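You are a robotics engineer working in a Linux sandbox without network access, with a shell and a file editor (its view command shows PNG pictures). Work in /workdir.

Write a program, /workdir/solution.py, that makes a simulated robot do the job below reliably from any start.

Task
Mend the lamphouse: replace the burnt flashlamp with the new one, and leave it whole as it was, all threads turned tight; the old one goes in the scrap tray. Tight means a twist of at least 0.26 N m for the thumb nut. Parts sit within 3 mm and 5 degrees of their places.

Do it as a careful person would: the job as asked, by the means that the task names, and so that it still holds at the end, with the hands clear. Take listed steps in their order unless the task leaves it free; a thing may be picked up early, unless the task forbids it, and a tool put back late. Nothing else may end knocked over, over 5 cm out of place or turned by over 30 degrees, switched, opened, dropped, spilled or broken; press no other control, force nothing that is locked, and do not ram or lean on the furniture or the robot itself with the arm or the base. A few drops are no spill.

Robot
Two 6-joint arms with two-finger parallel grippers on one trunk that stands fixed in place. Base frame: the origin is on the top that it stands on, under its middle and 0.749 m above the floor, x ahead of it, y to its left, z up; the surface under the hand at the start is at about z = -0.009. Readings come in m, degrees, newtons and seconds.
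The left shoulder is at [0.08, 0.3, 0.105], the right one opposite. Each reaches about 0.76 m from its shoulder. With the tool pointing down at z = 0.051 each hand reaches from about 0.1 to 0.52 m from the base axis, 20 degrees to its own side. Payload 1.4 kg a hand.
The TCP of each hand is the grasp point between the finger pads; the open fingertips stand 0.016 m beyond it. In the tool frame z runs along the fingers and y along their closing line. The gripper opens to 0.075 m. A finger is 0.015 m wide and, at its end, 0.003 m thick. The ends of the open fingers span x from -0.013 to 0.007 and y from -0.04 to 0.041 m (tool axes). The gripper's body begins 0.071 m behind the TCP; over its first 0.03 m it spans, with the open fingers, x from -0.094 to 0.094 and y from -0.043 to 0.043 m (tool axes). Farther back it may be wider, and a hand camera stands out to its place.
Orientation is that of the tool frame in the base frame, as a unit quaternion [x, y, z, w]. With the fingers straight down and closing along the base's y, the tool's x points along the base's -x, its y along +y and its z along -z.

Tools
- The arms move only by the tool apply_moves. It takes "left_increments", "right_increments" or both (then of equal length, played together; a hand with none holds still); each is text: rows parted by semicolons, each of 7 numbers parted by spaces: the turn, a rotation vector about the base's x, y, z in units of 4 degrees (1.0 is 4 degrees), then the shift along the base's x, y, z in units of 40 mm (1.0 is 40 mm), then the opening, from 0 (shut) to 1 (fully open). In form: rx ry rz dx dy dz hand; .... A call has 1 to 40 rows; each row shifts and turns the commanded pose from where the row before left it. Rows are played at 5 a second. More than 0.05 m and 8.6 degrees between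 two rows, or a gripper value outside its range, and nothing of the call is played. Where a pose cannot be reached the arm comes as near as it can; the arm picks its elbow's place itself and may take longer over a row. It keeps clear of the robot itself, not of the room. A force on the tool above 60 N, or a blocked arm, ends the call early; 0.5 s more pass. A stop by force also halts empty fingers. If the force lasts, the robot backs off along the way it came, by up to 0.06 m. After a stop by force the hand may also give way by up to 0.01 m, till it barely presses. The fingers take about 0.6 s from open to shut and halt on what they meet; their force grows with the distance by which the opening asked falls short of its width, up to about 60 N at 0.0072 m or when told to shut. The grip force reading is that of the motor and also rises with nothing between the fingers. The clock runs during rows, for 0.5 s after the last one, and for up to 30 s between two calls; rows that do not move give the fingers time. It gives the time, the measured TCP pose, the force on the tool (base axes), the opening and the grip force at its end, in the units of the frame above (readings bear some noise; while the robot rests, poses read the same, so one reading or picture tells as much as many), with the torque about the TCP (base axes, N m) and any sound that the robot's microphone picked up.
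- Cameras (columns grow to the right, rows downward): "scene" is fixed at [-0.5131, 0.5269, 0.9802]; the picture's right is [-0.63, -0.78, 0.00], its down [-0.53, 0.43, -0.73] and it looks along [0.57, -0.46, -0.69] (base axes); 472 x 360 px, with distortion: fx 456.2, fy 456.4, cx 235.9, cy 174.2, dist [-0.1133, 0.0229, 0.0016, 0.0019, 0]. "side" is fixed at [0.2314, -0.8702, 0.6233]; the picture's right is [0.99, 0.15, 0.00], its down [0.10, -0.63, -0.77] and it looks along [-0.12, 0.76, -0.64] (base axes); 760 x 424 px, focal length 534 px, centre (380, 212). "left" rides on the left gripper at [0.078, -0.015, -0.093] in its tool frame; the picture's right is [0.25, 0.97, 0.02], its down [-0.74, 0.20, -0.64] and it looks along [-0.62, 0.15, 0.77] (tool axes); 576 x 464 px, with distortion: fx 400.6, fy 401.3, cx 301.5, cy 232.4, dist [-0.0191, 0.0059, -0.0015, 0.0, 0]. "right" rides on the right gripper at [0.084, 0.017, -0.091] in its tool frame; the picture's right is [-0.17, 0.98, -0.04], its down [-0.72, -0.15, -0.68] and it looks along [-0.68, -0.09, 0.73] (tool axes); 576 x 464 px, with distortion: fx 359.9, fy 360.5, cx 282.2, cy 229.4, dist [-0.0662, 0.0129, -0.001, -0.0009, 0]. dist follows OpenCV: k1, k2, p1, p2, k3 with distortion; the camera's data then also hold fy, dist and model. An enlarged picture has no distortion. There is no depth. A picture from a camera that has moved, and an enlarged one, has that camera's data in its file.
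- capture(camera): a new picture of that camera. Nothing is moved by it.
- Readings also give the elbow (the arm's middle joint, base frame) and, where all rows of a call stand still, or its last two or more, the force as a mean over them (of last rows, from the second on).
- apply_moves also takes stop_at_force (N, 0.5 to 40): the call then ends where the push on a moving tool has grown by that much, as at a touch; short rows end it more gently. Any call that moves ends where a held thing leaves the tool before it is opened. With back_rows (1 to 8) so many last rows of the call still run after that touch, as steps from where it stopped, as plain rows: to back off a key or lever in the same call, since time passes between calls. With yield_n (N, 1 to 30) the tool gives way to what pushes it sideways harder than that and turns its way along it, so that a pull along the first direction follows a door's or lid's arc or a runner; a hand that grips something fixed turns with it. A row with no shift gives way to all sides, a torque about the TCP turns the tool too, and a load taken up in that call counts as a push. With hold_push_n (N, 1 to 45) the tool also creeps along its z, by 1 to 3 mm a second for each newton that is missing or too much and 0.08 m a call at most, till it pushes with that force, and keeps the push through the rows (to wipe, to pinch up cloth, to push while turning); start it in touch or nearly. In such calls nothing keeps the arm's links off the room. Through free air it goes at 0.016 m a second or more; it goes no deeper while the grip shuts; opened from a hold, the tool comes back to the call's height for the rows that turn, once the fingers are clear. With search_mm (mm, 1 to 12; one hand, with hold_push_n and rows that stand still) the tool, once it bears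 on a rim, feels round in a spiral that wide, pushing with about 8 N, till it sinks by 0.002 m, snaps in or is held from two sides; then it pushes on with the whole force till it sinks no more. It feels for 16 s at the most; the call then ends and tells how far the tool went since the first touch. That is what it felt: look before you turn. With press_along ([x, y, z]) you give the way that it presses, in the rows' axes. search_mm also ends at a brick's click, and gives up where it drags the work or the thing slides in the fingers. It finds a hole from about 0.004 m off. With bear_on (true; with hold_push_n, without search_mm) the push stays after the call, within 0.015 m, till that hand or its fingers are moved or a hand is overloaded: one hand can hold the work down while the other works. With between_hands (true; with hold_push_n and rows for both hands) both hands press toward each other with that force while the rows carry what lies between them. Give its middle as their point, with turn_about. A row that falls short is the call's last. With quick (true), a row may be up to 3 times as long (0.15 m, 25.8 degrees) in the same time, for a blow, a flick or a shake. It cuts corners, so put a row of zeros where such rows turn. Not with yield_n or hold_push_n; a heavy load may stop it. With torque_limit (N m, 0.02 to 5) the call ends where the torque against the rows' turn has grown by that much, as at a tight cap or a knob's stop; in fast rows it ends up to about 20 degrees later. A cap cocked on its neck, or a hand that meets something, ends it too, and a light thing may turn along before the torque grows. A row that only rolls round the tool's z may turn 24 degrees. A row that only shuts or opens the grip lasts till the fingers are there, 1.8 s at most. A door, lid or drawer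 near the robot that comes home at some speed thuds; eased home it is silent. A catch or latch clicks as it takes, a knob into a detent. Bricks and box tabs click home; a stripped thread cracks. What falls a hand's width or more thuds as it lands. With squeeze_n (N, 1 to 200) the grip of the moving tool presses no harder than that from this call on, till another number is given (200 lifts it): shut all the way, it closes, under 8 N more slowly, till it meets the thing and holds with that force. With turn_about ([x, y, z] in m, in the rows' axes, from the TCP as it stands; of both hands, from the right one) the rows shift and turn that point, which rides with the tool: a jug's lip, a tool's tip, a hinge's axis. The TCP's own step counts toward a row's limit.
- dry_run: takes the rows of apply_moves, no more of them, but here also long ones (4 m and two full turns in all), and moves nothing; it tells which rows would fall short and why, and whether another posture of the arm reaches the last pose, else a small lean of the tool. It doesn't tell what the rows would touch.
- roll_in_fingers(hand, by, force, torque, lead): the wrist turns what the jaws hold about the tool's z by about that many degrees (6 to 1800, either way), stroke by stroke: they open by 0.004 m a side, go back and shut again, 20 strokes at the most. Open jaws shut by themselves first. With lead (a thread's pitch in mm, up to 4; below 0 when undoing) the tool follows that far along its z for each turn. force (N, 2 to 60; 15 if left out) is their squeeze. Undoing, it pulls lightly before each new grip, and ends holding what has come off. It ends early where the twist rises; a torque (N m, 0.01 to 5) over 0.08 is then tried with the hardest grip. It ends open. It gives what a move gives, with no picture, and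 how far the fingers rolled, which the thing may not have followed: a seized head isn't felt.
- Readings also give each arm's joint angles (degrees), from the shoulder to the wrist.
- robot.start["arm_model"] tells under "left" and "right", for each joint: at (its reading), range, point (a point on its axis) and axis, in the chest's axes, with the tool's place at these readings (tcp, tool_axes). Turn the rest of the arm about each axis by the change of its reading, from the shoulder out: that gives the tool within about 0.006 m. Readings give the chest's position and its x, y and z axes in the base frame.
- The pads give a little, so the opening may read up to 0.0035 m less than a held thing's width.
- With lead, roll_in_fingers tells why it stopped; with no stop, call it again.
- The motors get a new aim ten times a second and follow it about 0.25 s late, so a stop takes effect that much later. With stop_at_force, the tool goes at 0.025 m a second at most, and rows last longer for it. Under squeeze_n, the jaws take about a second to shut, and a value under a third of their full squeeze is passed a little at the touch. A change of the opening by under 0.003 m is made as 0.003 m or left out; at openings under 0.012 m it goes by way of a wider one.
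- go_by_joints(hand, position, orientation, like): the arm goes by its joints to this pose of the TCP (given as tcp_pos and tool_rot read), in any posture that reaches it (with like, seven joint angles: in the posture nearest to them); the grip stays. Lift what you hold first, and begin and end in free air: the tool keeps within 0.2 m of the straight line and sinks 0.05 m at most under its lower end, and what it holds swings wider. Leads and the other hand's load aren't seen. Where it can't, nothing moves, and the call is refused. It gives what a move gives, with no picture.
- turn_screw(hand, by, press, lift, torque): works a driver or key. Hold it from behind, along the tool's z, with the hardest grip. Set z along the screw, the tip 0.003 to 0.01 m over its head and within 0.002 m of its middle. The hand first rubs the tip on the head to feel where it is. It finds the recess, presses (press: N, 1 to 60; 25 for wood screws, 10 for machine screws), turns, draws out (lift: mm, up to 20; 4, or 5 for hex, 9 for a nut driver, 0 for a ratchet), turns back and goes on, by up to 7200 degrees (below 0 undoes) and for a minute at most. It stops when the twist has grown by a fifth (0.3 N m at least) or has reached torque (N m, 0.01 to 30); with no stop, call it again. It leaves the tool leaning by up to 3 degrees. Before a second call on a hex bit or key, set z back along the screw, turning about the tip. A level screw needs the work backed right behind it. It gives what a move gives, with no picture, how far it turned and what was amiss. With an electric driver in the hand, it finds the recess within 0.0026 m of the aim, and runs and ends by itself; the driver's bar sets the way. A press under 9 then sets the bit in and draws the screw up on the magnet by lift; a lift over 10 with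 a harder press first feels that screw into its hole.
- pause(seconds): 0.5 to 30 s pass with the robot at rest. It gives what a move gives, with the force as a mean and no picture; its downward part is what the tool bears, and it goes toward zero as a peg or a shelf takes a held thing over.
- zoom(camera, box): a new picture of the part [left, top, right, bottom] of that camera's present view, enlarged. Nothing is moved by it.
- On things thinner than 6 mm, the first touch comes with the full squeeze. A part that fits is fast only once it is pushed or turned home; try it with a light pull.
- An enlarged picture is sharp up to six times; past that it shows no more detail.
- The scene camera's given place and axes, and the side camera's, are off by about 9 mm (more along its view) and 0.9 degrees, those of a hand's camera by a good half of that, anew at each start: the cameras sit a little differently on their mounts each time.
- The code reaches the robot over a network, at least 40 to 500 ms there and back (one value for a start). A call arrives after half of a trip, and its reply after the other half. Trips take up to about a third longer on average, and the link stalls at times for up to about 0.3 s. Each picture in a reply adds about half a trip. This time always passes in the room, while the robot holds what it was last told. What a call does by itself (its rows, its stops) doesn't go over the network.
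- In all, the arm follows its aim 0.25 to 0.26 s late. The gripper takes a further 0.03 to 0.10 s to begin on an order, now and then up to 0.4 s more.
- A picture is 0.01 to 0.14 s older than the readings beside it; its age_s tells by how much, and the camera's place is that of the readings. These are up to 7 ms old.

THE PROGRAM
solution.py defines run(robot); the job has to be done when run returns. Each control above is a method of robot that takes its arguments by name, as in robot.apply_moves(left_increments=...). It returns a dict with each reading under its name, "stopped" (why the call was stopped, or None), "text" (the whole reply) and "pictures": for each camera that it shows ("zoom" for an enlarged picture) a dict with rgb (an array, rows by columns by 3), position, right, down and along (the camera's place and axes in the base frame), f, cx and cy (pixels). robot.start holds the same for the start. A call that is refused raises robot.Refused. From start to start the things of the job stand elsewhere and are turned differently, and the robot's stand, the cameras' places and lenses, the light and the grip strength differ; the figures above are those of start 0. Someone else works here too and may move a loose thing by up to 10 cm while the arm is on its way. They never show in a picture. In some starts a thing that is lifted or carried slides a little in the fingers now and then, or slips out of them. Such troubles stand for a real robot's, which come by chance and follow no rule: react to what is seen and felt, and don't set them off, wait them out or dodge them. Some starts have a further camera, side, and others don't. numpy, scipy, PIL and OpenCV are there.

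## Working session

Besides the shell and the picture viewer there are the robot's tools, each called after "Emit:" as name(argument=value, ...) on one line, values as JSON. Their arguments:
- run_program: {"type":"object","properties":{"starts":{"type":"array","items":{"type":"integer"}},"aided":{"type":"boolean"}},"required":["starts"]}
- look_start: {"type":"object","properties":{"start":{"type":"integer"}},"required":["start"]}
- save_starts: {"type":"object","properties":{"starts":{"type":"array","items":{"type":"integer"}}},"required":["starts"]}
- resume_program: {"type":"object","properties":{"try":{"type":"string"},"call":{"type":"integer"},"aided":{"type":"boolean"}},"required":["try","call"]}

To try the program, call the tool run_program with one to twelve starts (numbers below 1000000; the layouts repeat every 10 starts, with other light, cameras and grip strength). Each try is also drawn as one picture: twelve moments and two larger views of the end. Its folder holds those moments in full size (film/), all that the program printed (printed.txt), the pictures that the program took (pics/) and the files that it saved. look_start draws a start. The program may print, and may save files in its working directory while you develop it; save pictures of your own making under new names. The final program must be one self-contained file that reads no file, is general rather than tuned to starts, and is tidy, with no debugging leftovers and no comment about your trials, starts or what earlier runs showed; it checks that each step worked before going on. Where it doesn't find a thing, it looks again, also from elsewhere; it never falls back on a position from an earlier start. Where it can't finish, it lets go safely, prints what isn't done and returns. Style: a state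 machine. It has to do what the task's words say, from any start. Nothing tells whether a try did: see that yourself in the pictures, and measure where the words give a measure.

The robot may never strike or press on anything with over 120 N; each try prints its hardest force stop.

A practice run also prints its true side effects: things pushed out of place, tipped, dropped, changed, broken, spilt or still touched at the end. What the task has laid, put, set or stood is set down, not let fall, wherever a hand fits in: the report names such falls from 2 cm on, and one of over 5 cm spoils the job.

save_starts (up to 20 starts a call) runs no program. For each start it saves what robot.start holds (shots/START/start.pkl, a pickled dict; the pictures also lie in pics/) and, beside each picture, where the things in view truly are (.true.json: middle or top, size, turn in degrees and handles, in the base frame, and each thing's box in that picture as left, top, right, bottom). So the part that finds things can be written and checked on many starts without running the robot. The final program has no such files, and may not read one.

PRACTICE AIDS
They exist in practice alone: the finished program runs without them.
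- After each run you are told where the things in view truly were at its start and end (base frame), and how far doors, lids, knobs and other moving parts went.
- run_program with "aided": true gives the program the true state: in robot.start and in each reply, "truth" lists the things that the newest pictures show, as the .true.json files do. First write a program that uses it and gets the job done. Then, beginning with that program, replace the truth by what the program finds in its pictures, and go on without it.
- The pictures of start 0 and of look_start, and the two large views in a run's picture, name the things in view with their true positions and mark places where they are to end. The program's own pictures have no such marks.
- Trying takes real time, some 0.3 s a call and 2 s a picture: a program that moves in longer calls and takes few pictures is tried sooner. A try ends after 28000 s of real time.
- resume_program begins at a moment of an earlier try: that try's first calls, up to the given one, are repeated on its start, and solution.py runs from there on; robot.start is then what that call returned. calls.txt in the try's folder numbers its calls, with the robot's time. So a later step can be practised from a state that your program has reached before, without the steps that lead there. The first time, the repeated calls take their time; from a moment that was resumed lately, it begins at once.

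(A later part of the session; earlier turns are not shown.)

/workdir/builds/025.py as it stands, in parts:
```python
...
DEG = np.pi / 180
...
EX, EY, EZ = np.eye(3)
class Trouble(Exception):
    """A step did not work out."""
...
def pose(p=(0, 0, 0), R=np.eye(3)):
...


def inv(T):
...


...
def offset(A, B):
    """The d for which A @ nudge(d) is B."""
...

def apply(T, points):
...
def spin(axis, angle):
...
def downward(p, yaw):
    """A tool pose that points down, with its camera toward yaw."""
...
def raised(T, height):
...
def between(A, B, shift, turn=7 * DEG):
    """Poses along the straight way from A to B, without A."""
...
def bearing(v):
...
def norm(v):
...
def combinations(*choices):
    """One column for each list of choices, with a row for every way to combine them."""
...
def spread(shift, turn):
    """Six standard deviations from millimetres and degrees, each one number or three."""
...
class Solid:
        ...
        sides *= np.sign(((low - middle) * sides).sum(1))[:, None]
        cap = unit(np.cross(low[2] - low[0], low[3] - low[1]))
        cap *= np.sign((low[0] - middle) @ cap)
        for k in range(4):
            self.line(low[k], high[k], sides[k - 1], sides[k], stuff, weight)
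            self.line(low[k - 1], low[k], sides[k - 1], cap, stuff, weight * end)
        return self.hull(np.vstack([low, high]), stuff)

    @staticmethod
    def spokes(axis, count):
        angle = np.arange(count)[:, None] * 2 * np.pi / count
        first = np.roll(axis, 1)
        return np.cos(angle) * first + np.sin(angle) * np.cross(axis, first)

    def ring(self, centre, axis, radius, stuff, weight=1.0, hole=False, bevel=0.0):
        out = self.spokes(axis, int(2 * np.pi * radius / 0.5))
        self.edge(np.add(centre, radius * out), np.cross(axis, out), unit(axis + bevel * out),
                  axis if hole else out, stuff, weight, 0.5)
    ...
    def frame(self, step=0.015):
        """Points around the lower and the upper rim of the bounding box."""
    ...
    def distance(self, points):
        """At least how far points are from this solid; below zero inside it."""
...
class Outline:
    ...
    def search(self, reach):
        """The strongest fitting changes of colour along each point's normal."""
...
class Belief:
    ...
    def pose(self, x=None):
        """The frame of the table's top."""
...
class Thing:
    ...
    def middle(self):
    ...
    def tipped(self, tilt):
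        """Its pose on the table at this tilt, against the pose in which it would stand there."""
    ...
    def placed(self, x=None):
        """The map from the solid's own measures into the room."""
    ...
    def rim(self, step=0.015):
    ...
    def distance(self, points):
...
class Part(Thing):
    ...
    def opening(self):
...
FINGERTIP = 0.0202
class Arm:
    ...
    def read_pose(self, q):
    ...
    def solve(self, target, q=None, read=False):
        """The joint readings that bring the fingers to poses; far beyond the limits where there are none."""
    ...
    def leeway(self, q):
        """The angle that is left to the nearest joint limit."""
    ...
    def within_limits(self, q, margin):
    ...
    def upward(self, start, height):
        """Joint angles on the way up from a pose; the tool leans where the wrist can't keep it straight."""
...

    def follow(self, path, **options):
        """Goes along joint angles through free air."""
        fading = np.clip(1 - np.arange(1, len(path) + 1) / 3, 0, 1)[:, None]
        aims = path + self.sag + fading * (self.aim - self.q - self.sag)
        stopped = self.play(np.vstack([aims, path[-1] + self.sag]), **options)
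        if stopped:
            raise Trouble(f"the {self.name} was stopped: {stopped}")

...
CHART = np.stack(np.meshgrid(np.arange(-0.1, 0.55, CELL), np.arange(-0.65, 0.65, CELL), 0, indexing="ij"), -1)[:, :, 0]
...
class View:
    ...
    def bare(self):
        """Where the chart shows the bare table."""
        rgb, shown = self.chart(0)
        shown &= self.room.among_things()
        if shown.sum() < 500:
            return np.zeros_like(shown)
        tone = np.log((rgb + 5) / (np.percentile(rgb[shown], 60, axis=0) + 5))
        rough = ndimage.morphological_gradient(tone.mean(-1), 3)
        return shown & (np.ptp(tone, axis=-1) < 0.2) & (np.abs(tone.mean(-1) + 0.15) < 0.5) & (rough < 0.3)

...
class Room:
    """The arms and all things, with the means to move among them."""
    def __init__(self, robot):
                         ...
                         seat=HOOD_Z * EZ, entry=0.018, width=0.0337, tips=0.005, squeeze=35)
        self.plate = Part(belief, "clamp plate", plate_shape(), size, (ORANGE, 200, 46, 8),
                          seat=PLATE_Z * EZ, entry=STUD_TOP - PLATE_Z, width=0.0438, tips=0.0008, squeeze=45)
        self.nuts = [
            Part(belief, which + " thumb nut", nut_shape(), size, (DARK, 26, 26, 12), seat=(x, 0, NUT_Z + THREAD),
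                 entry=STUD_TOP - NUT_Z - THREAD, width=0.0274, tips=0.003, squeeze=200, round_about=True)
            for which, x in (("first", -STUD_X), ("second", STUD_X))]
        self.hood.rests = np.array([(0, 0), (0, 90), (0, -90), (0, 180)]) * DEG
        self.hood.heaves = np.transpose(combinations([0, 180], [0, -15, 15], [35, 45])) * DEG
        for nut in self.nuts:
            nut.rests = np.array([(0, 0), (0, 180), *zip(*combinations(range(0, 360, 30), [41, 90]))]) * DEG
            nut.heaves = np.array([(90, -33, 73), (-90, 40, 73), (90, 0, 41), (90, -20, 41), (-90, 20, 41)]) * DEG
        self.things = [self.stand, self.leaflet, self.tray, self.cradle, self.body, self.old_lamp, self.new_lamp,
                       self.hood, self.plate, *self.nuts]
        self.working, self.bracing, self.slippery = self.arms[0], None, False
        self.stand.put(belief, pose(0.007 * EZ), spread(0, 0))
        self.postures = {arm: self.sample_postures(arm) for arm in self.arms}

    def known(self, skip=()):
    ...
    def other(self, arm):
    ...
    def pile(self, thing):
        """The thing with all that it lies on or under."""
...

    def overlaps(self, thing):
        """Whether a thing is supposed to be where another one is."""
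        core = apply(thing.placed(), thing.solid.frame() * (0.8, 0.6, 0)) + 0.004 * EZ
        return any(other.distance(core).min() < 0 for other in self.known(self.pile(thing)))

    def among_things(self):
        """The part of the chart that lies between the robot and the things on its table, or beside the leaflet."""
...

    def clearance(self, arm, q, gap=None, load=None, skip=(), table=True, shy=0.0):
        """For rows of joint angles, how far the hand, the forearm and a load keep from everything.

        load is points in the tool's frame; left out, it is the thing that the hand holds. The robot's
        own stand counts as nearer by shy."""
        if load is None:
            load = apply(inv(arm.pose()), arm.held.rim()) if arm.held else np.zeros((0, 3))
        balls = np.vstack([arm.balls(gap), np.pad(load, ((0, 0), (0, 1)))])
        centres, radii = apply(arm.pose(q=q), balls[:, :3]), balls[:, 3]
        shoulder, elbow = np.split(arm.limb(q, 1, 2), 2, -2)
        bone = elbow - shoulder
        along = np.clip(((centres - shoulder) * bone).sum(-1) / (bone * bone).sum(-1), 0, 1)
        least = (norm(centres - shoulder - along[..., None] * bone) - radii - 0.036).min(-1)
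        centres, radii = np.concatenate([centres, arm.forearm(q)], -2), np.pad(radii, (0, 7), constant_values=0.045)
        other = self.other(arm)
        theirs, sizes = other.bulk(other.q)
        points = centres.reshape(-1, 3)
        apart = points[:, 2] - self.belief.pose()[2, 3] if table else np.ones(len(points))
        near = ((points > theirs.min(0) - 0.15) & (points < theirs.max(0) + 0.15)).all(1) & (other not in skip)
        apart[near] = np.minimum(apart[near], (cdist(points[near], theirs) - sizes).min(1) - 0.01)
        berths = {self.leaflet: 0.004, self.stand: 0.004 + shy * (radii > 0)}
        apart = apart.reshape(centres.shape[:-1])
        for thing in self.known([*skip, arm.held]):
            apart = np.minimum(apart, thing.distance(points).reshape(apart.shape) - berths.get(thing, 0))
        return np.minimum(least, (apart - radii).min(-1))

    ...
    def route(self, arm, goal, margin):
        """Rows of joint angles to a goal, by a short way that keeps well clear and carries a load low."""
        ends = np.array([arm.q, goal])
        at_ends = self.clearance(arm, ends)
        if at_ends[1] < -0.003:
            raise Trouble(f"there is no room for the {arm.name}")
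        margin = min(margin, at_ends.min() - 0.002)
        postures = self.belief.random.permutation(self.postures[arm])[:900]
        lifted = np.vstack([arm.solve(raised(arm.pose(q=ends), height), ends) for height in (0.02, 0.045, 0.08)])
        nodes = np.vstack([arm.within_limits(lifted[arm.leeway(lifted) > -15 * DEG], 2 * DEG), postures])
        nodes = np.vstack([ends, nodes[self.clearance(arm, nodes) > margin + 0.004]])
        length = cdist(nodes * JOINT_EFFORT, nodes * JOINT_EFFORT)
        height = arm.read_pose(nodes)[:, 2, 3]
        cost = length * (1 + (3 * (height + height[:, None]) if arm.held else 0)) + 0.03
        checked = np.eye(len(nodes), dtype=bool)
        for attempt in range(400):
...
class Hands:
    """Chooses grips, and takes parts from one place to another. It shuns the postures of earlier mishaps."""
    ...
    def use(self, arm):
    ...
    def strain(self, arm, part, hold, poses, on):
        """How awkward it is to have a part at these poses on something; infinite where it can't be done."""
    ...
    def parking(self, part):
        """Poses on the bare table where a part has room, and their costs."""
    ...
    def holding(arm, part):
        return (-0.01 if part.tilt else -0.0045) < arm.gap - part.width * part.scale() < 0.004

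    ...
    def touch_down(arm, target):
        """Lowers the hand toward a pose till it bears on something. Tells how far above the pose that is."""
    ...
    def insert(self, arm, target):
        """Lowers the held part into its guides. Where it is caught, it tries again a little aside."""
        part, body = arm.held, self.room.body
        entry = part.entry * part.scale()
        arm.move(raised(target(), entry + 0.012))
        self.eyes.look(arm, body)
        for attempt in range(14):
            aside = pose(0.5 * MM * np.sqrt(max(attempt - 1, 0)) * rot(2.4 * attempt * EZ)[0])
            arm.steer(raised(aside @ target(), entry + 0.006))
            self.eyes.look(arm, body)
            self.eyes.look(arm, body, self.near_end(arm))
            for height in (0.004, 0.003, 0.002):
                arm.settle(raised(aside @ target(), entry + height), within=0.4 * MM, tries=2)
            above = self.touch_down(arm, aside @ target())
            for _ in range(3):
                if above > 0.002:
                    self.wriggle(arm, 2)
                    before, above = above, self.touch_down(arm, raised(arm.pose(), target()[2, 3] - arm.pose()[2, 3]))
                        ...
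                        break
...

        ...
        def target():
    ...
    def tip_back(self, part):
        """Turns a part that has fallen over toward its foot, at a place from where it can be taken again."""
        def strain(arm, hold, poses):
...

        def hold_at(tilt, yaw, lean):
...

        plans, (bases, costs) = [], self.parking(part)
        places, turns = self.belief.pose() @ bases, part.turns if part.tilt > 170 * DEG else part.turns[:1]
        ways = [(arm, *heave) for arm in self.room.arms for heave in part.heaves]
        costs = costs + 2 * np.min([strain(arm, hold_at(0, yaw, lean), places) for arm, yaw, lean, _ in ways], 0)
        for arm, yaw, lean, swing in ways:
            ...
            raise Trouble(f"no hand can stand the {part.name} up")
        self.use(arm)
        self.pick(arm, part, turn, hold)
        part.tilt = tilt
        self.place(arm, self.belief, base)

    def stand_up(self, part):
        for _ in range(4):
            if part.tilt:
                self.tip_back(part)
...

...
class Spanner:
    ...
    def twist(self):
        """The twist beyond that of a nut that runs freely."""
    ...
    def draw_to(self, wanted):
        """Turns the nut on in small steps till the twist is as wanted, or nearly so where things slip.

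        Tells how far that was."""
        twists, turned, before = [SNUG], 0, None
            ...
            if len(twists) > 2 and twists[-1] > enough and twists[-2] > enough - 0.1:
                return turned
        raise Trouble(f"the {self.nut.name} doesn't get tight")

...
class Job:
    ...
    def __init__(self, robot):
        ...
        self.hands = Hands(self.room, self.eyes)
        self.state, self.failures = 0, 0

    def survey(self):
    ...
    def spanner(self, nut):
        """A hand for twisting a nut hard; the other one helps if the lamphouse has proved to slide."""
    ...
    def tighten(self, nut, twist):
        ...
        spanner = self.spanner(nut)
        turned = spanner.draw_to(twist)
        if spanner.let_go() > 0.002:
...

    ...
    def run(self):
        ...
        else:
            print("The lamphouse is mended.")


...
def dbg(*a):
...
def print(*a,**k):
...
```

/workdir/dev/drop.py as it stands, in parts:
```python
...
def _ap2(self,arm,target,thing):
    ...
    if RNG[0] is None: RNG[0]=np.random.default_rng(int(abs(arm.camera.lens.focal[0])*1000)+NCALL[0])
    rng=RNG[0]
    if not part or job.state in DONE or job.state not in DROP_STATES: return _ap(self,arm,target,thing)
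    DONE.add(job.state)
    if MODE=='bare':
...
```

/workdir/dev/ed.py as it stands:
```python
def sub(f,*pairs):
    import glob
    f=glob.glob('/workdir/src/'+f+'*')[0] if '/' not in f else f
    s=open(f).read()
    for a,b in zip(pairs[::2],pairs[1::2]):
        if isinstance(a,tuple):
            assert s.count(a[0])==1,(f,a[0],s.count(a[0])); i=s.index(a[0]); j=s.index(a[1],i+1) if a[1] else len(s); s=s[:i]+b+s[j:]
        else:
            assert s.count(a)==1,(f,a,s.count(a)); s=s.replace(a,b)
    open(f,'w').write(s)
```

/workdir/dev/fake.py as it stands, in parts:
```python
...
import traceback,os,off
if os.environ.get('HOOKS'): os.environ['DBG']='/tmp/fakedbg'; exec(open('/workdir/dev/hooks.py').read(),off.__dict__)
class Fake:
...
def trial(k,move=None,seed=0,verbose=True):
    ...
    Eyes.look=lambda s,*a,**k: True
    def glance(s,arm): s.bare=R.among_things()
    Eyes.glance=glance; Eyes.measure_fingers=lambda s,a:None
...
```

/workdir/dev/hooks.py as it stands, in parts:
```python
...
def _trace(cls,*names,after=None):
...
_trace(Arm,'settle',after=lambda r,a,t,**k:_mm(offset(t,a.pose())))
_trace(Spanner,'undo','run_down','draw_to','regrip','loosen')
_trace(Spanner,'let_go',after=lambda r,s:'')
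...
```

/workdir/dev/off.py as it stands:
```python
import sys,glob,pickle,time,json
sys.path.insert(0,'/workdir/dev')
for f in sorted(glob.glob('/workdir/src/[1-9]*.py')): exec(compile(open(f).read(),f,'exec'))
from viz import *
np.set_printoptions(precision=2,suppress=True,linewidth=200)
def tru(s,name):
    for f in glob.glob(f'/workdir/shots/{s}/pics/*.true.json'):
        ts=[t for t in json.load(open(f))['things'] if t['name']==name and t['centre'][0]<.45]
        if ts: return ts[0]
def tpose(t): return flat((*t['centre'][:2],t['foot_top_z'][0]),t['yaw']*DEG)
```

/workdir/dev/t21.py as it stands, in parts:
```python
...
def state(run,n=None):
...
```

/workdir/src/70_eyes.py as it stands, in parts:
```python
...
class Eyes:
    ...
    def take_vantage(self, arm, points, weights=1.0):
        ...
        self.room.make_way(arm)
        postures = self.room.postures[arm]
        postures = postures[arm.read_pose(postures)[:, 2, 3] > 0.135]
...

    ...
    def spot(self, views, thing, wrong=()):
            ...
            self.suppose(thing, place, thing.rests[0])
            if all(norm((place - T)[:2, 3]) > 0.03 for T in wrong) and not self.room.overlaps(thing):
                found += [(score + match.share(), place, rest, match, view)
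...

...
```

View /workdir/view/m.png

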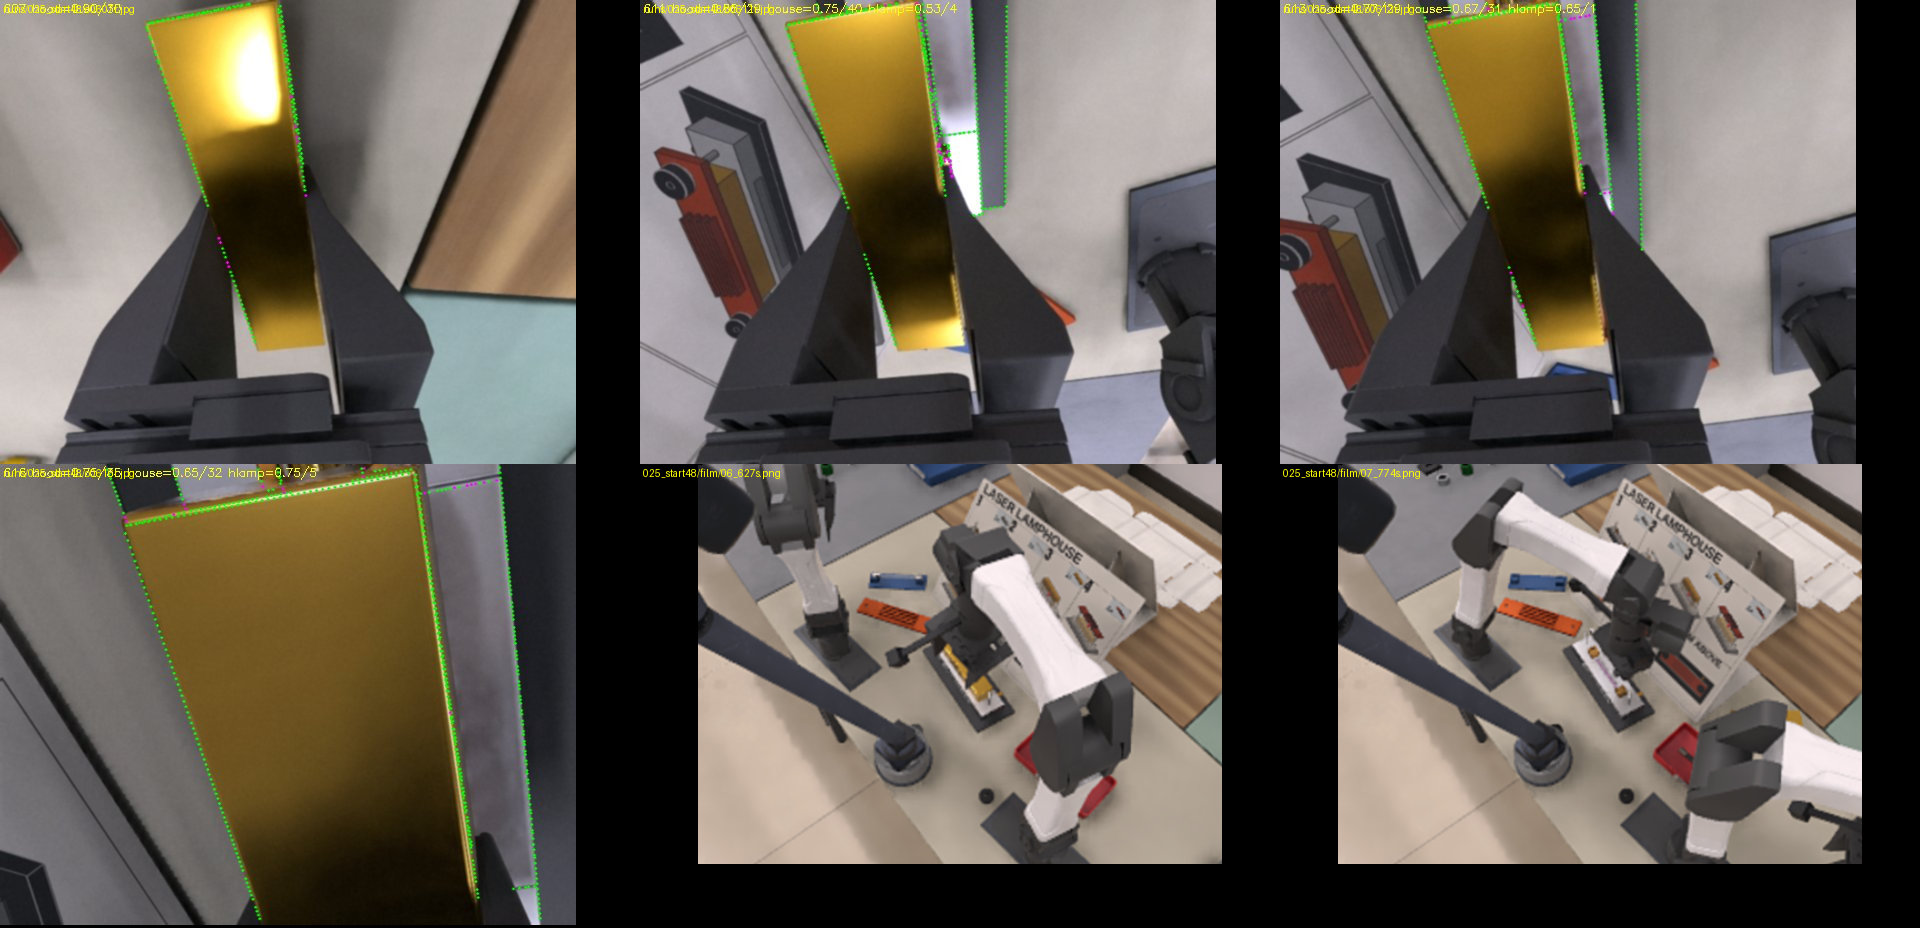

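```bash
cd /workdir
python3 - <<'E'
import glob,re,numpy as np
out=[]
for f in sorted(glob.glob('runs/0[12][0258]*/dbg.txt')):
    if int(f[5:8])<18: continue
    ins=False; last=None
    for l in open(f):
        if '=====' in l: st=l.split('=====')[1][:26]; ins=False
        if re.search(r'\] +insert',l): ins=True
        if re.search(r'\] +(release|TROUBLE)',l): ins=False
        m=re.search(r'settle . -> +\[(.*)\]',l)
        if m and ins: last=np.array(m.group(1).split(),float)
        if 'touch_down' in l and ins and last is not None: out.append((np.hypot(*last[:2]),f[5:16],st,l[:6])); last=None
out.sort(reverse=True); print(len(out)); print([(round(o[0],1),)+o[1:] for o in out if o[1] not in('025_start48','025_start40','025_start47')][:8])
E
grep -n "def between" -A8 src/10_geometry.py; grep -n "upward" src/*.py; cat dev/fk.sh dev/t20.sh; sed -n 60,120p dev/fake.py
```

```text
353
[(np.float64(3.6), '020_start60', ' 12 screw on the second th', '[612 9'), (np.float64(2.9), '022_start66', ' 9 fit the reflector hood ', '[478 6'), (np.float64(2.4), '020_start51', ' 9 fit the reflector hood ', '[477 6'), (np.float64(2.2), '020_start59', ' 9 fit the reflector hood ', '[382 5'), (np.float64(2.1), '020_start56', ' 9 fit the reflector hood ', '[443 5'), (np.float64(2.1), '022_start65', ' 8 fit the new flashlamp f', '[488 6'), (np.float64(2.1), '018_start48', ' 9 fit the reflector hood ', '[445 6'), (np.float64(2.0), '025_start46', ' 9 fit the reflector hood ', '[581 7')]
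82:def between(A, B, shift, turn=7 * DEG):
83-    """Poses along the straight way from A to B, without A."""
84-    d = offset(A, B)
85-    count = int(max(norm(d[:3]) / shift, norm(d[3:]) / turn)) + 1
86-    return A @ nudge(np.outer(np.arange(1, count + 1) / count, d))
87-
88-
89-def bearing(v):
90-    return np.arctan2(v[..., 1], v[..., 0])
src/50_arm.py:210:    def upward(self, start, height):
src/80_hands.py:116:        over = arm.upward(T, height)[-1]
src/80_hands.py:278:        arm.follow(arm.upward(T, 0.035))
src/80_hands.py:292:            arm.follow(arm.upward(arm.pose(), min(0.135 - arm.pose()[2, 3], 0.05)))
#!/bin/bash
# fk.sh move : fake on all ten layouts
cd /workdir/dev; python3 fake.py ${1:--} 0 1 2 3 > /tmp/f1 2>&1 & python3 fake.py ${1:--} 5 6 7 8 9 > /tmp/f2 2>&1; wait; cat /tmp/f1 /tmp/f2 | tail -12 | sed -E 's/(plate|hood|hlamp|nut):[LR]-?[0-9]+ ?//g' | cut -c1-${W:-300}
cd /workdir/dev; python3 t20.py ${1}0 ${1}1 ${1}2 ${1}3 > /tmp/a 2>&1 & python3 t20.py ${1}5 ${1}6 ${1}7 ${1}8 ${1}9 > /tmp/b 2>&1; wait; cat /tmp/a /tmp/b | sed -E 's/(plate|hood|hlamp|nut):[LR]-?[0-9]+ ?//g; s/ sim .*//' | cut -c1-260
    Spanner.undo=undo
    br=Spanner.__dict__.get('_br',Spanner.braced); Spanner._br=br
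    def brace(s,n):
        br(s,n)
        if not s.helper: return s
        a,ra=s.arm.bulk(s.arm.solve(s.tool(np.linspace(s.low,s.high,9))),.04); b,rb_=s.helper.arm.bulk(s.helper.arm.q)
        notes.append('brace%s%.0f/%.0fmm'%(s.arm.side[0].upper(),(s.high-s.low)/DEG,min((cdist(x,b)-rb_-ra[:,None]).min() for x in a)/MM))
        return s
    Spanner.braced=brace; R.slippery=bool(os.environ.get('SLIP'))
    t0=time.time(); im=np.full((325,650,3),255,np.uint8); px=lambda p:np.int32(np.stack([(.65-p[...,1])*500,(.55-p[...,0])*500],-1)); ok='ok'
    def snap():
        im[cv2.resize(job.eyes.bare[::-1,::-1].astype(np.uint8),(650,325))>0]=225
        for th in R.known([R.stand]): cv2.polylines(im,[cv2.convexHull(px(th.rim()))],True,(0,0,0))
        for a in R.arms: cv2.circle(im,tuple(px(a.base).tolist()),20,(0,0,0))
    for name,f in job.STATES:
        try: f(job,R)
        except Trouble as e: ok='FAIL %s: %s'%(name,e); snap(); break
        if 'scrap' in name: snap()
    for p in paths: cv2.polylines(im,[px(p)],False,(255,120,120))
    cv2.putText(im,f'{k} {move}',(3,14),0,.5,(0,0,200))
    print(k,move,seed,ok,'sim %.0fs cpu %.0fs'%(rb.t,time.time()-t0),'clear %.0f'%(stats['minclear']*1000),'rows',stats['rows'],' '.join(notes),flush=True)
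    return im
if __name__=='__main__':
    mv=None if sys.argv[1]=='-' else sys.argv[1]
    sheet([trial(k%40,mv,k) for k in map(int,sys.argv[2:])],3,'/workdir/view/m.png')
```

```bash
cd /workdir; python3 - <<'E'
exec(open('/workdir/dev/ed.py').read())
sub('50',('    def upward(','    def follow('),'''    def upward(self, start, height):
        """Joint angles on the way straight up from a pose; the tool leans where the wrist can't keep it as it is."""
        poses = between(start, raised(start, height), 0.008)
        for _ in range(5):
            path = self.solve(poses)
            near = self.leeway(path) > -25 * DEG
            if not near.any():
                raise Trouble(f"the {self.name} can't reach")
            path = self.within_limits(path[near], 2 * DEG)
            poses = pose(poses[near, :3, 3], self.pose(q=path)[:, :3, :3])
        return path

''')
sub('80','''            above = self.touch_down(arm, aside @ target())
''','''            if norm((arm.pose() - aside @ target())[:2, 3]) > 0.006:
                raise Trouble(f"the {part.name} is caught beside its place")
            above = self.touch_down(arm, aside @ target())
''')
sub('60',('    def overlaps(','    @staticmethod\n    def blind'),'''    def outside(self, points, things):
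        """How far points lie outside the area between the robot, these things and the table beside the leaflet."""
        corners = [thing.rim() for thing in things if thing.parent is self.belief and thing is not self.stand]
        if self.leaflet.parent:
            corners.append(apply(self.leaflet.pose(), self.leaflet.solid.frame() * (1.9, 0.8, 0)))
        sides = ConvexHull(np.vstack(corners + [arm.base for arm in self.arms] + [-0.03 * EX])[:, :2]).equations
        return (points[..., :2] @ sides[:, :2].T + sides[:, 2]).max(-1)

    def likely(self, thing):
        """Whether a thing is supposed to be near the others, and not where one of them is."""
        others = self.known(self.pile(thing))
        core = apply(thing.placed(), thing.solid.frame() * (0.8, 0.6, 0)) + 0.004 * EZ
        return self.outside(core, others).min() < 0.2 and all(other.distance(core).min() > 0 for other in others)

''',
'''    def clearance(self''','''    def roaming(self, arm):
        """The postures that keep a hand in its own work area, as unknown things may stand around that."""
        places = arm.read_pose(self.postures[arm])[:, :3, 3]
        return self.postures[arm][self.outside(places, []) < 1.2 * places[:, 2] - 0.075]

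    def clearance(self''',
'self.belief.random.permutation(self.postures[arm])[:900]','self.belief.random.permutation(self.roaming(arm))[:700]')
sub('55','shown &= self.room.among_things()','shown &= self.room.outside(CHART, self.room.things) < 0')
sub('70','postures = self.room.postures[arm]','postures = self.room.roaming(arm)','not self.room.overlaps(thing)','self.room.likely(thing)')
sub('/workdir/dev/fake.py','R.among_things()','R.outside(CHART,R.things)<0')
E
grep -n "among_things\|overlaps" src/* dev/t20.py; cat > dev/t24.py <<'E'
from t21 import *
for run,n,name in (('41',803,0),('43',757,0),('48',1134,0),('61',895,0),('46',863,1),('45',558,'hood'),('49',600,1),('49',600,0)):
    j=state('025_start'+run,n); R=j.room; H=j.hands; part=R.hood if name=='hood' else R.nuts[name]
    print('==',run,part.name,'tilt',round(part.tilt/DEG),apply(part.pose(),part.middle()),'yaw',round(bearing(part.pose()[:,0])/DEG),[len(R.roaming(a)) for a in R.arms],[len(R.postures[a]) for a in R.arms])
    for arm in R.arms:
      for lean in (0,-25,25):
        out=''
        for yaw in range(0,360,15):
            tool=spin(EZ,yaw*DEG)@spin(EY,lean*DEG)@downward((FINGERTIP-0.004)*EZ,0); hold=inv(pose(part.middle())@spin(EX,-part.tilt)@tool)
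            T=part.pose()@inv(hold); q=arm.solve(np.stack([T,raised(T,part.entry+.012)]))
            if arm.leeway(q).min()<1.5*DEG: out+='.' if arm.leeway(q).min()<-1 else str(np.minimum(q-arm.limits[:,0],arm.limits[:,1]-q).min(0).argmin()+1); continue
            if np.isfinite(H.strain(arm,part,hold,part.pose()[None],R.belief))[0]: out+='#'; continue
            ks=[t for t in R.known([part]) if R.clearance(arm,q,part.opening(),None,[u for u in R.things if u is not t]+[R.other(arm)],False,.018).min()<-.002]
            out+='u' if len(ks)>5 else ks[0].name[:3].replace('lam','b').replace('scr','t')[0] if ks else '?'
        if set(out)!={'.'}: print(arm.side[0],'%3d'%lean,out)
E
cd dev; python3 t24.py
```

```text
== 41 first thumb nut tilt 90 [0.24 0.07 0.01] yaw 89 [1804, 1286] [2553, 2530]
l   0 llllllllllll666.666lllll
l -25 llllllllllll666666##llll
l  25 lllll#llll66666.6666llll
r   0 666llllllllllllllll66666
r -25 66llll4.......4lbb#66666
r  25 666ll#llllllllllll6666.6
== 43 first thumb nut tilt 90 [0.1  0.15 0.01] yaw 17 [1732, 1408] [2552, 2529]
l   0 sssssuursssssss666.666ss
l -25 ssssssbbbbbsssssu666usss
l  25 ssssuuuusssss66666.66666
r   0 s66666666ssssss4444sssss
r -25 ss666666bbb4..........4s
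r  25 446....644ssssssssbbssss
== 48 first thumb nut tilt 180 [0.05 0.03 0.01] yaw -13 [1671, 1509] [2553, 2530]
l   0 sssssssssssssss66666666s
l -25 ssssssssssssssss666666ss
l  25 ssssssssssssss6666666666
r   0 ssss666.666sssssssssssss
r -25 ssss666.666ssssss44444ss
r  25 sss6666.6666ssssssssssss
== 61 first thumb nut tilt 41 [0.11 0.12 0.  ] yaw -130 [1797, 1286] [2553, 2530]
l   0 s666.666bssssss#bbbbbbss
l -25 ss6666sssssssssstbbbbbbb
l  25 6666.6666bbcccuuubbbbss6
r   0 sssssssbbss666.666bbbbbs
r -25 .......ssss666.666bbbb4.
r  25 sssccbbbbb6666.6666bbbcs
== 46 second thumb nut tilt 0 [0.07 0.16 0.  ] yaw -143 [1708, 1434] [2553, 2530]
l   0 s666.666ssssssuuusssssss
l -25 suu666usssssssssssssssss
l  25 6666.66666ssssuuuusssss6
r   0 ss4444ssssss66666666ssss
r -25 .........4ss6666666sss4.
r  25 sssssssssss44......44sss
== 45 reflector hood tilt 90 [ 0.35 -0.2   0.01] yaw -155 [1749, 1441] [2552, 2531]
l -25 ...66666666.............
r   0 llllllll66666666lll#####
r -25 44lllllll666666#######44
r  25 ##l###l6666666666llll###
== 49 second thumb nut tilt 90 [-0.    0.19  0.01] yaw -33 [1757, 1347] [2553, 2530]
l   0 ssssuuuusssssssu666666us
l -25 sss##ssssssssssuuu611111
l  25 ssssuuuuussss66666.66666
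r   0 ...4s6666.666ss4........
r -25 ...sss666.666ss.........
r  25 sss............sssssssss
== 49 first thumb nut tilt 90 [ 0.15 -0.58  0.01] yaw 79 [1757, 1347] [2553, 2530]
r   0 ###########666.666######
r -25 ##4#########66.66#######
r  25 ##########6666.6666#####
```

```bash
cd /workdir; python3 - <<'E'
exec(open('/workdir/dev/ed.py').read())
sub('60','combinations([0, 180], [0, -15, 15], [35, 45])','combinations([0, 180], [0, -14, 14, -28, 28], [0, 35, 45])',
'''            nut.heaves = np.array([(90, -33, 73), (-90, 40, 73), (90, 0, 41), (90, -20, 41), (-90, 20, 41)]) * DEG
''','''            nut.heaves = np.array([(90, -33, 73), (-90, 40, 73), (90, 0, 41), (90, -20, 41), (-90, 20, 41),
                                   *zip(*combinations(range(0, 360, 15), [0, -25, 25], [0]))]) * DEG
''')
sub('80','(-0.01 if part.tilt else -0.0045)','(-0.021 if part.tilt else -0.0045)',
('        costs = costs + 2 * np.min([strain(arm, hold_at(0','        self.use(arm)\n        self.pick(arm, part, turn, hold)\n        part.tilt'),
'''        costs += 2 * np.min([strain(arm, hold_at(0, yaw, lean), places) for arm, yaw, lean, swing in ways if swing], 0)
        for arm, yaw, lean, swing in ways:
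            hold, tilt = hold_at(part.tilt, yaw, lean), part.tilt - np.clip(part.tilt, -swing, swing)
            taking = strain(arm, hold, part.pose() @ turns)
            if np.isfinite(taking.min()):
                whole = taking.min() + 6 * abs(tilt) + costs + strain(arm, hold, places @ part.tipped(tilt))
                if whole.min() < least:
                    least, best = whole.min(), (arm, turns[taking.argmin()], hold, bases[whole.argmin()], tilt)
        if best is None:
            raise Trouble(f"no hand can stand the {part.name} up")
        arm, turn, hold, base, tilt = best
''','        plans, (bases, costs) = [], self.parking(part)','        best, least, (bases, costs) = None, np.inf, self.parking(part)',
'''        for _ in range(4):
            if part.tilt:''','''        for _ in range(5):
            if part.tilt:''')
sub('85','Tells how far that was."""','Tells how far that was, and the twist."""','                return turned\n','                return turned, twists[-1]\n')
sub('90','        turned = spanner.draw_to(twist)','        turned, self.twists[nut] = spanner.draw_to(twist)',
'        self.state, self.failures = 0, 0\n','        self.state, self.failures, self.twists = 0, 0, {}\n',
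'print("The lamphouse is mended.")','print("The lamphouse is mended. The thumb nuts took {:.2f} and {:.2f} N m.".format(*self.twists.values()))')
sub('/workdir/dev/hooks.py',"_trace(Spanner,'undo'","_trace(Spanner,'undo'")
E
cat > dev/t25.py <<'E'
from t21 import *
R0=None
class Stop(Exception): pass
def pick(s,arm,part,turn,hold): print('   pick',arm.side,offset(spin(EX,np.pi),hold)/spread(1,1)); raise Stop
Hands.pick=pick; Hands.use=lambda s,a:None
from fake import Fake
R0=Room(Fake(1))
for run,n,name in (('41',803,0),('43',757,0),('61',895,0),('45',558,'hood'),('46',667,0),('41',608,'hood')):
    j=state('025_start'+run,n); R=j.room; H=j.hands; part=R.hood if name=='hood' else R.nuts[name]; part.heaves=(R0.hood if name=='hood' else R0.nuts[0]).heaves
    t=time.time(); print(run,part.name,part.tilt/DEG)
    try: H.tip_back(part)
    except Stop: pass
    except Trouble as e: print('  ',e)
    print('   %.1fs'%(time.time()-t))
E
cd dev; python3 t25.py; bash fk.sh
```

```text
41 first thumb nut 90.0
   pick right [ -6.7    0.   -13.08  87.26  87.26  55.59]
   1.1s
43 first thumb nut 90.0
   no hand can stand the first thumb nut up
   0.8s
61 first thumb nut 41.0
   pick left [ -3.43  -3.43 -21.77  19.81  47.82 127.91]
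   0.9s
45 reflector hood 90.0
   pick right [  0.    13.06 -16.2   88.04 -21.95  21.95]
   1.9s
46 first thumb nut 180.0
   pick left [ -5.48   0.    -9.67 104.09 104.09  37.89]
   5.1s
41 reflector hood 0.0
   pick right [  6.03   0.   -27.54   0.   -28.    -0.  ]
   2.7s
0 None 0 ok sim 894s cpu 29s clear 12 rows 1245 strokeR250 strokeL210 
1 None 1 ok sim 808s cpu 24s clear 11 rows 905 strokeL255 strokeL260 
2 None 2 ok sim 923s cpu 35s clear 7 rows 1342 strokeR250 strokeL190 route right c=10 rows=34 2.0s 
3 None 3 ok sim 831s cpu 24s clear 9 rows 927 strokeL200 strokeL260 
5 None 5 ok sim 843s cpu 31s clear 9 rows 1055 strokeL240 strokeL250 route right c=9 rows=33 3.1s route right c=15 rows=33 3.3s route left c=19 rows=31 2.1s 
6 None 6 ok sim 828s cpu 28s clear 12 rows 986 strokeL240 strokeL250 
7 None 7 ok sim 855s cpu 25s clear 0 rows 1005 route left c=0 rows=13 0.6s strokeL185 route left c=0 rows=6 0.2s strokeL255 
8 None 8 ok sim 844s cpu 29s clear 11 rows 962 strokeL235 strokeL245 
9 None 9 ok sim 811s cpu 17s clear 8 rows 909 strokeL245 strokeL250 
```

```bash
cd /workdir/dev; sed -i "s#glob.glob('/workdir/src/\[1-9\]\*.py')#glob.glob('/workdir/'+__import__('os').environ.get('SRC','src')+'/[1-9]*.py')#" off.py; sed -i 's/s.bare=R.outside(CHART,R.things)<0/s.bare=R.outside(CHART,R.things)<0 if hasattr(R,"outside") else R.among_things()/' fake.py; export OMP_NUM_THREADS=1 OPENBLAS_NUM_THREADS=1
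f(){ sed -E 's/(plate|hood|hlamp|nut):[LR]-?[0-9]+ ?//g; s/stroke[LR][0-9]+ ?//g; s/route [a-z]+ c=[0-9]+ rows=[0-9]+ [0-9.]+s ?//g' | cut -c1-150; }
(SRC=src_v1 python3 fake.py - 7 17 27 2 12; SRC=src_v1 python3 fake.py body 0 1 2 3 5 6 7 8 9 ) 2>&1 | f > /tmp/a & (python3 fake.py - 7 17 27 2 12; python3 fake.py body 0 1 2 3 5 6 7 8 9) 2>&1 | f > /tmp/b; wait; cat /tmp/a; echo; cat /tmp/b
```

```text
7 None 7 ok sim 847s cpu 24s clear 0 rows 963 
17 None 17 ok sim 864s cpu 27s clear 0 rows 1049 
27 None 27 ok sim 860s cpu 25s clear 0 rows 1030 
2 None 2 ok sim 920s cpu 34s clear 10 rows 1317 
12 None 12 ok sim 926s cpu 35s clear 7 rows 1348 
0 body 0 ok sim 864s cpu 29s clear 7 rows 1070 
1 body 1 ok sim 816s cpu 21s clear 11 rows 960 
2 body 2 ok sim 897s cpu 37s clear 7 rows 1278 
3 body 3 ok sim 815s cpu 23s clear 11 rows 916 
5 body 5 ok sim 861s cpu 26s clear 10 rows 1010 
6 body 6 ok sim 921s cpu 33s clear 11 rows 1292 
7 body 7 ok sim 891s cpu 30s clear 11 rows 1266 
8 body 8 ok sim 991s cpu 25s clear 8 rows 1125 
9 body 9 ok sim 971s cpu 28s clear 0 rows 1207 

7 None 7 ok sim 855s cpu 20s clear 0 rows 1005 
17 None 17 ok sim 862s cpu 20s clear 0 rows 1041 
27 None 27 ok sim 873s cpu 24s clear 0 rows 1092 
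2 None 2 ok sim 923s cpu 28s clear 7 rows 1342 
12 None 12 ok sim 920s cpu 28s clear 6 rows 1328 
0 body 0 ok sim 864s cpu 25s clear 11 rows 1071 
1 body 1 ok sim 829s cpu 17s clear 10 rows 1022 
2 body 2 ok sim 894s cpu 30s clear 11 rows 1273 
3 body 3 ok sim 806s cpu 18s clear 12 rows 875 
5 body 5 ok sim 861s cpu 24s clear 8 rows 1008 
6 body 6 ok sim 922s cpu 28s clear 8 rows 1295 
7 body 7 ok sim 898s cpu 28s clear 7 rows 1302 
8 body 8 ok sim 997s cpu 24s clear 8 rows 1156 
9 body 9 ok sim 969s cpu 25s clear 0 rows 1197 
```

```bash
cd /workdir; python3 - <<'E'
exec(open('/workdir/dev/ed.py').read())
sub('/workdir/dev/drop.py',"    rng=RNG[0]\n","    rng=RNG[0]\n    if not DROP_STATES: DROP_STATES.update([int(rng.integers(3,8)),int(rng.integers(8,13))])\n")
E
python3 dev/build.py dev/hooks.py dev/drop.py STOP=13 "MODE='route'" "DROP_STATES=set()"; python3 dev/smoke.py; cd dev; HOOKS=1 python3 fake.py - 1 | cut -c1-100
```

```text
built for run 26
sim 0.0 calls 9 real 0 cpu 1
smoke ok after 10 calls
1 None 1 ok sim 808s cpu 18s clear 11 rows 905 strokeL255 strokeL260 plate:L0 hood:L0 hlamp:L0 hlamp
```

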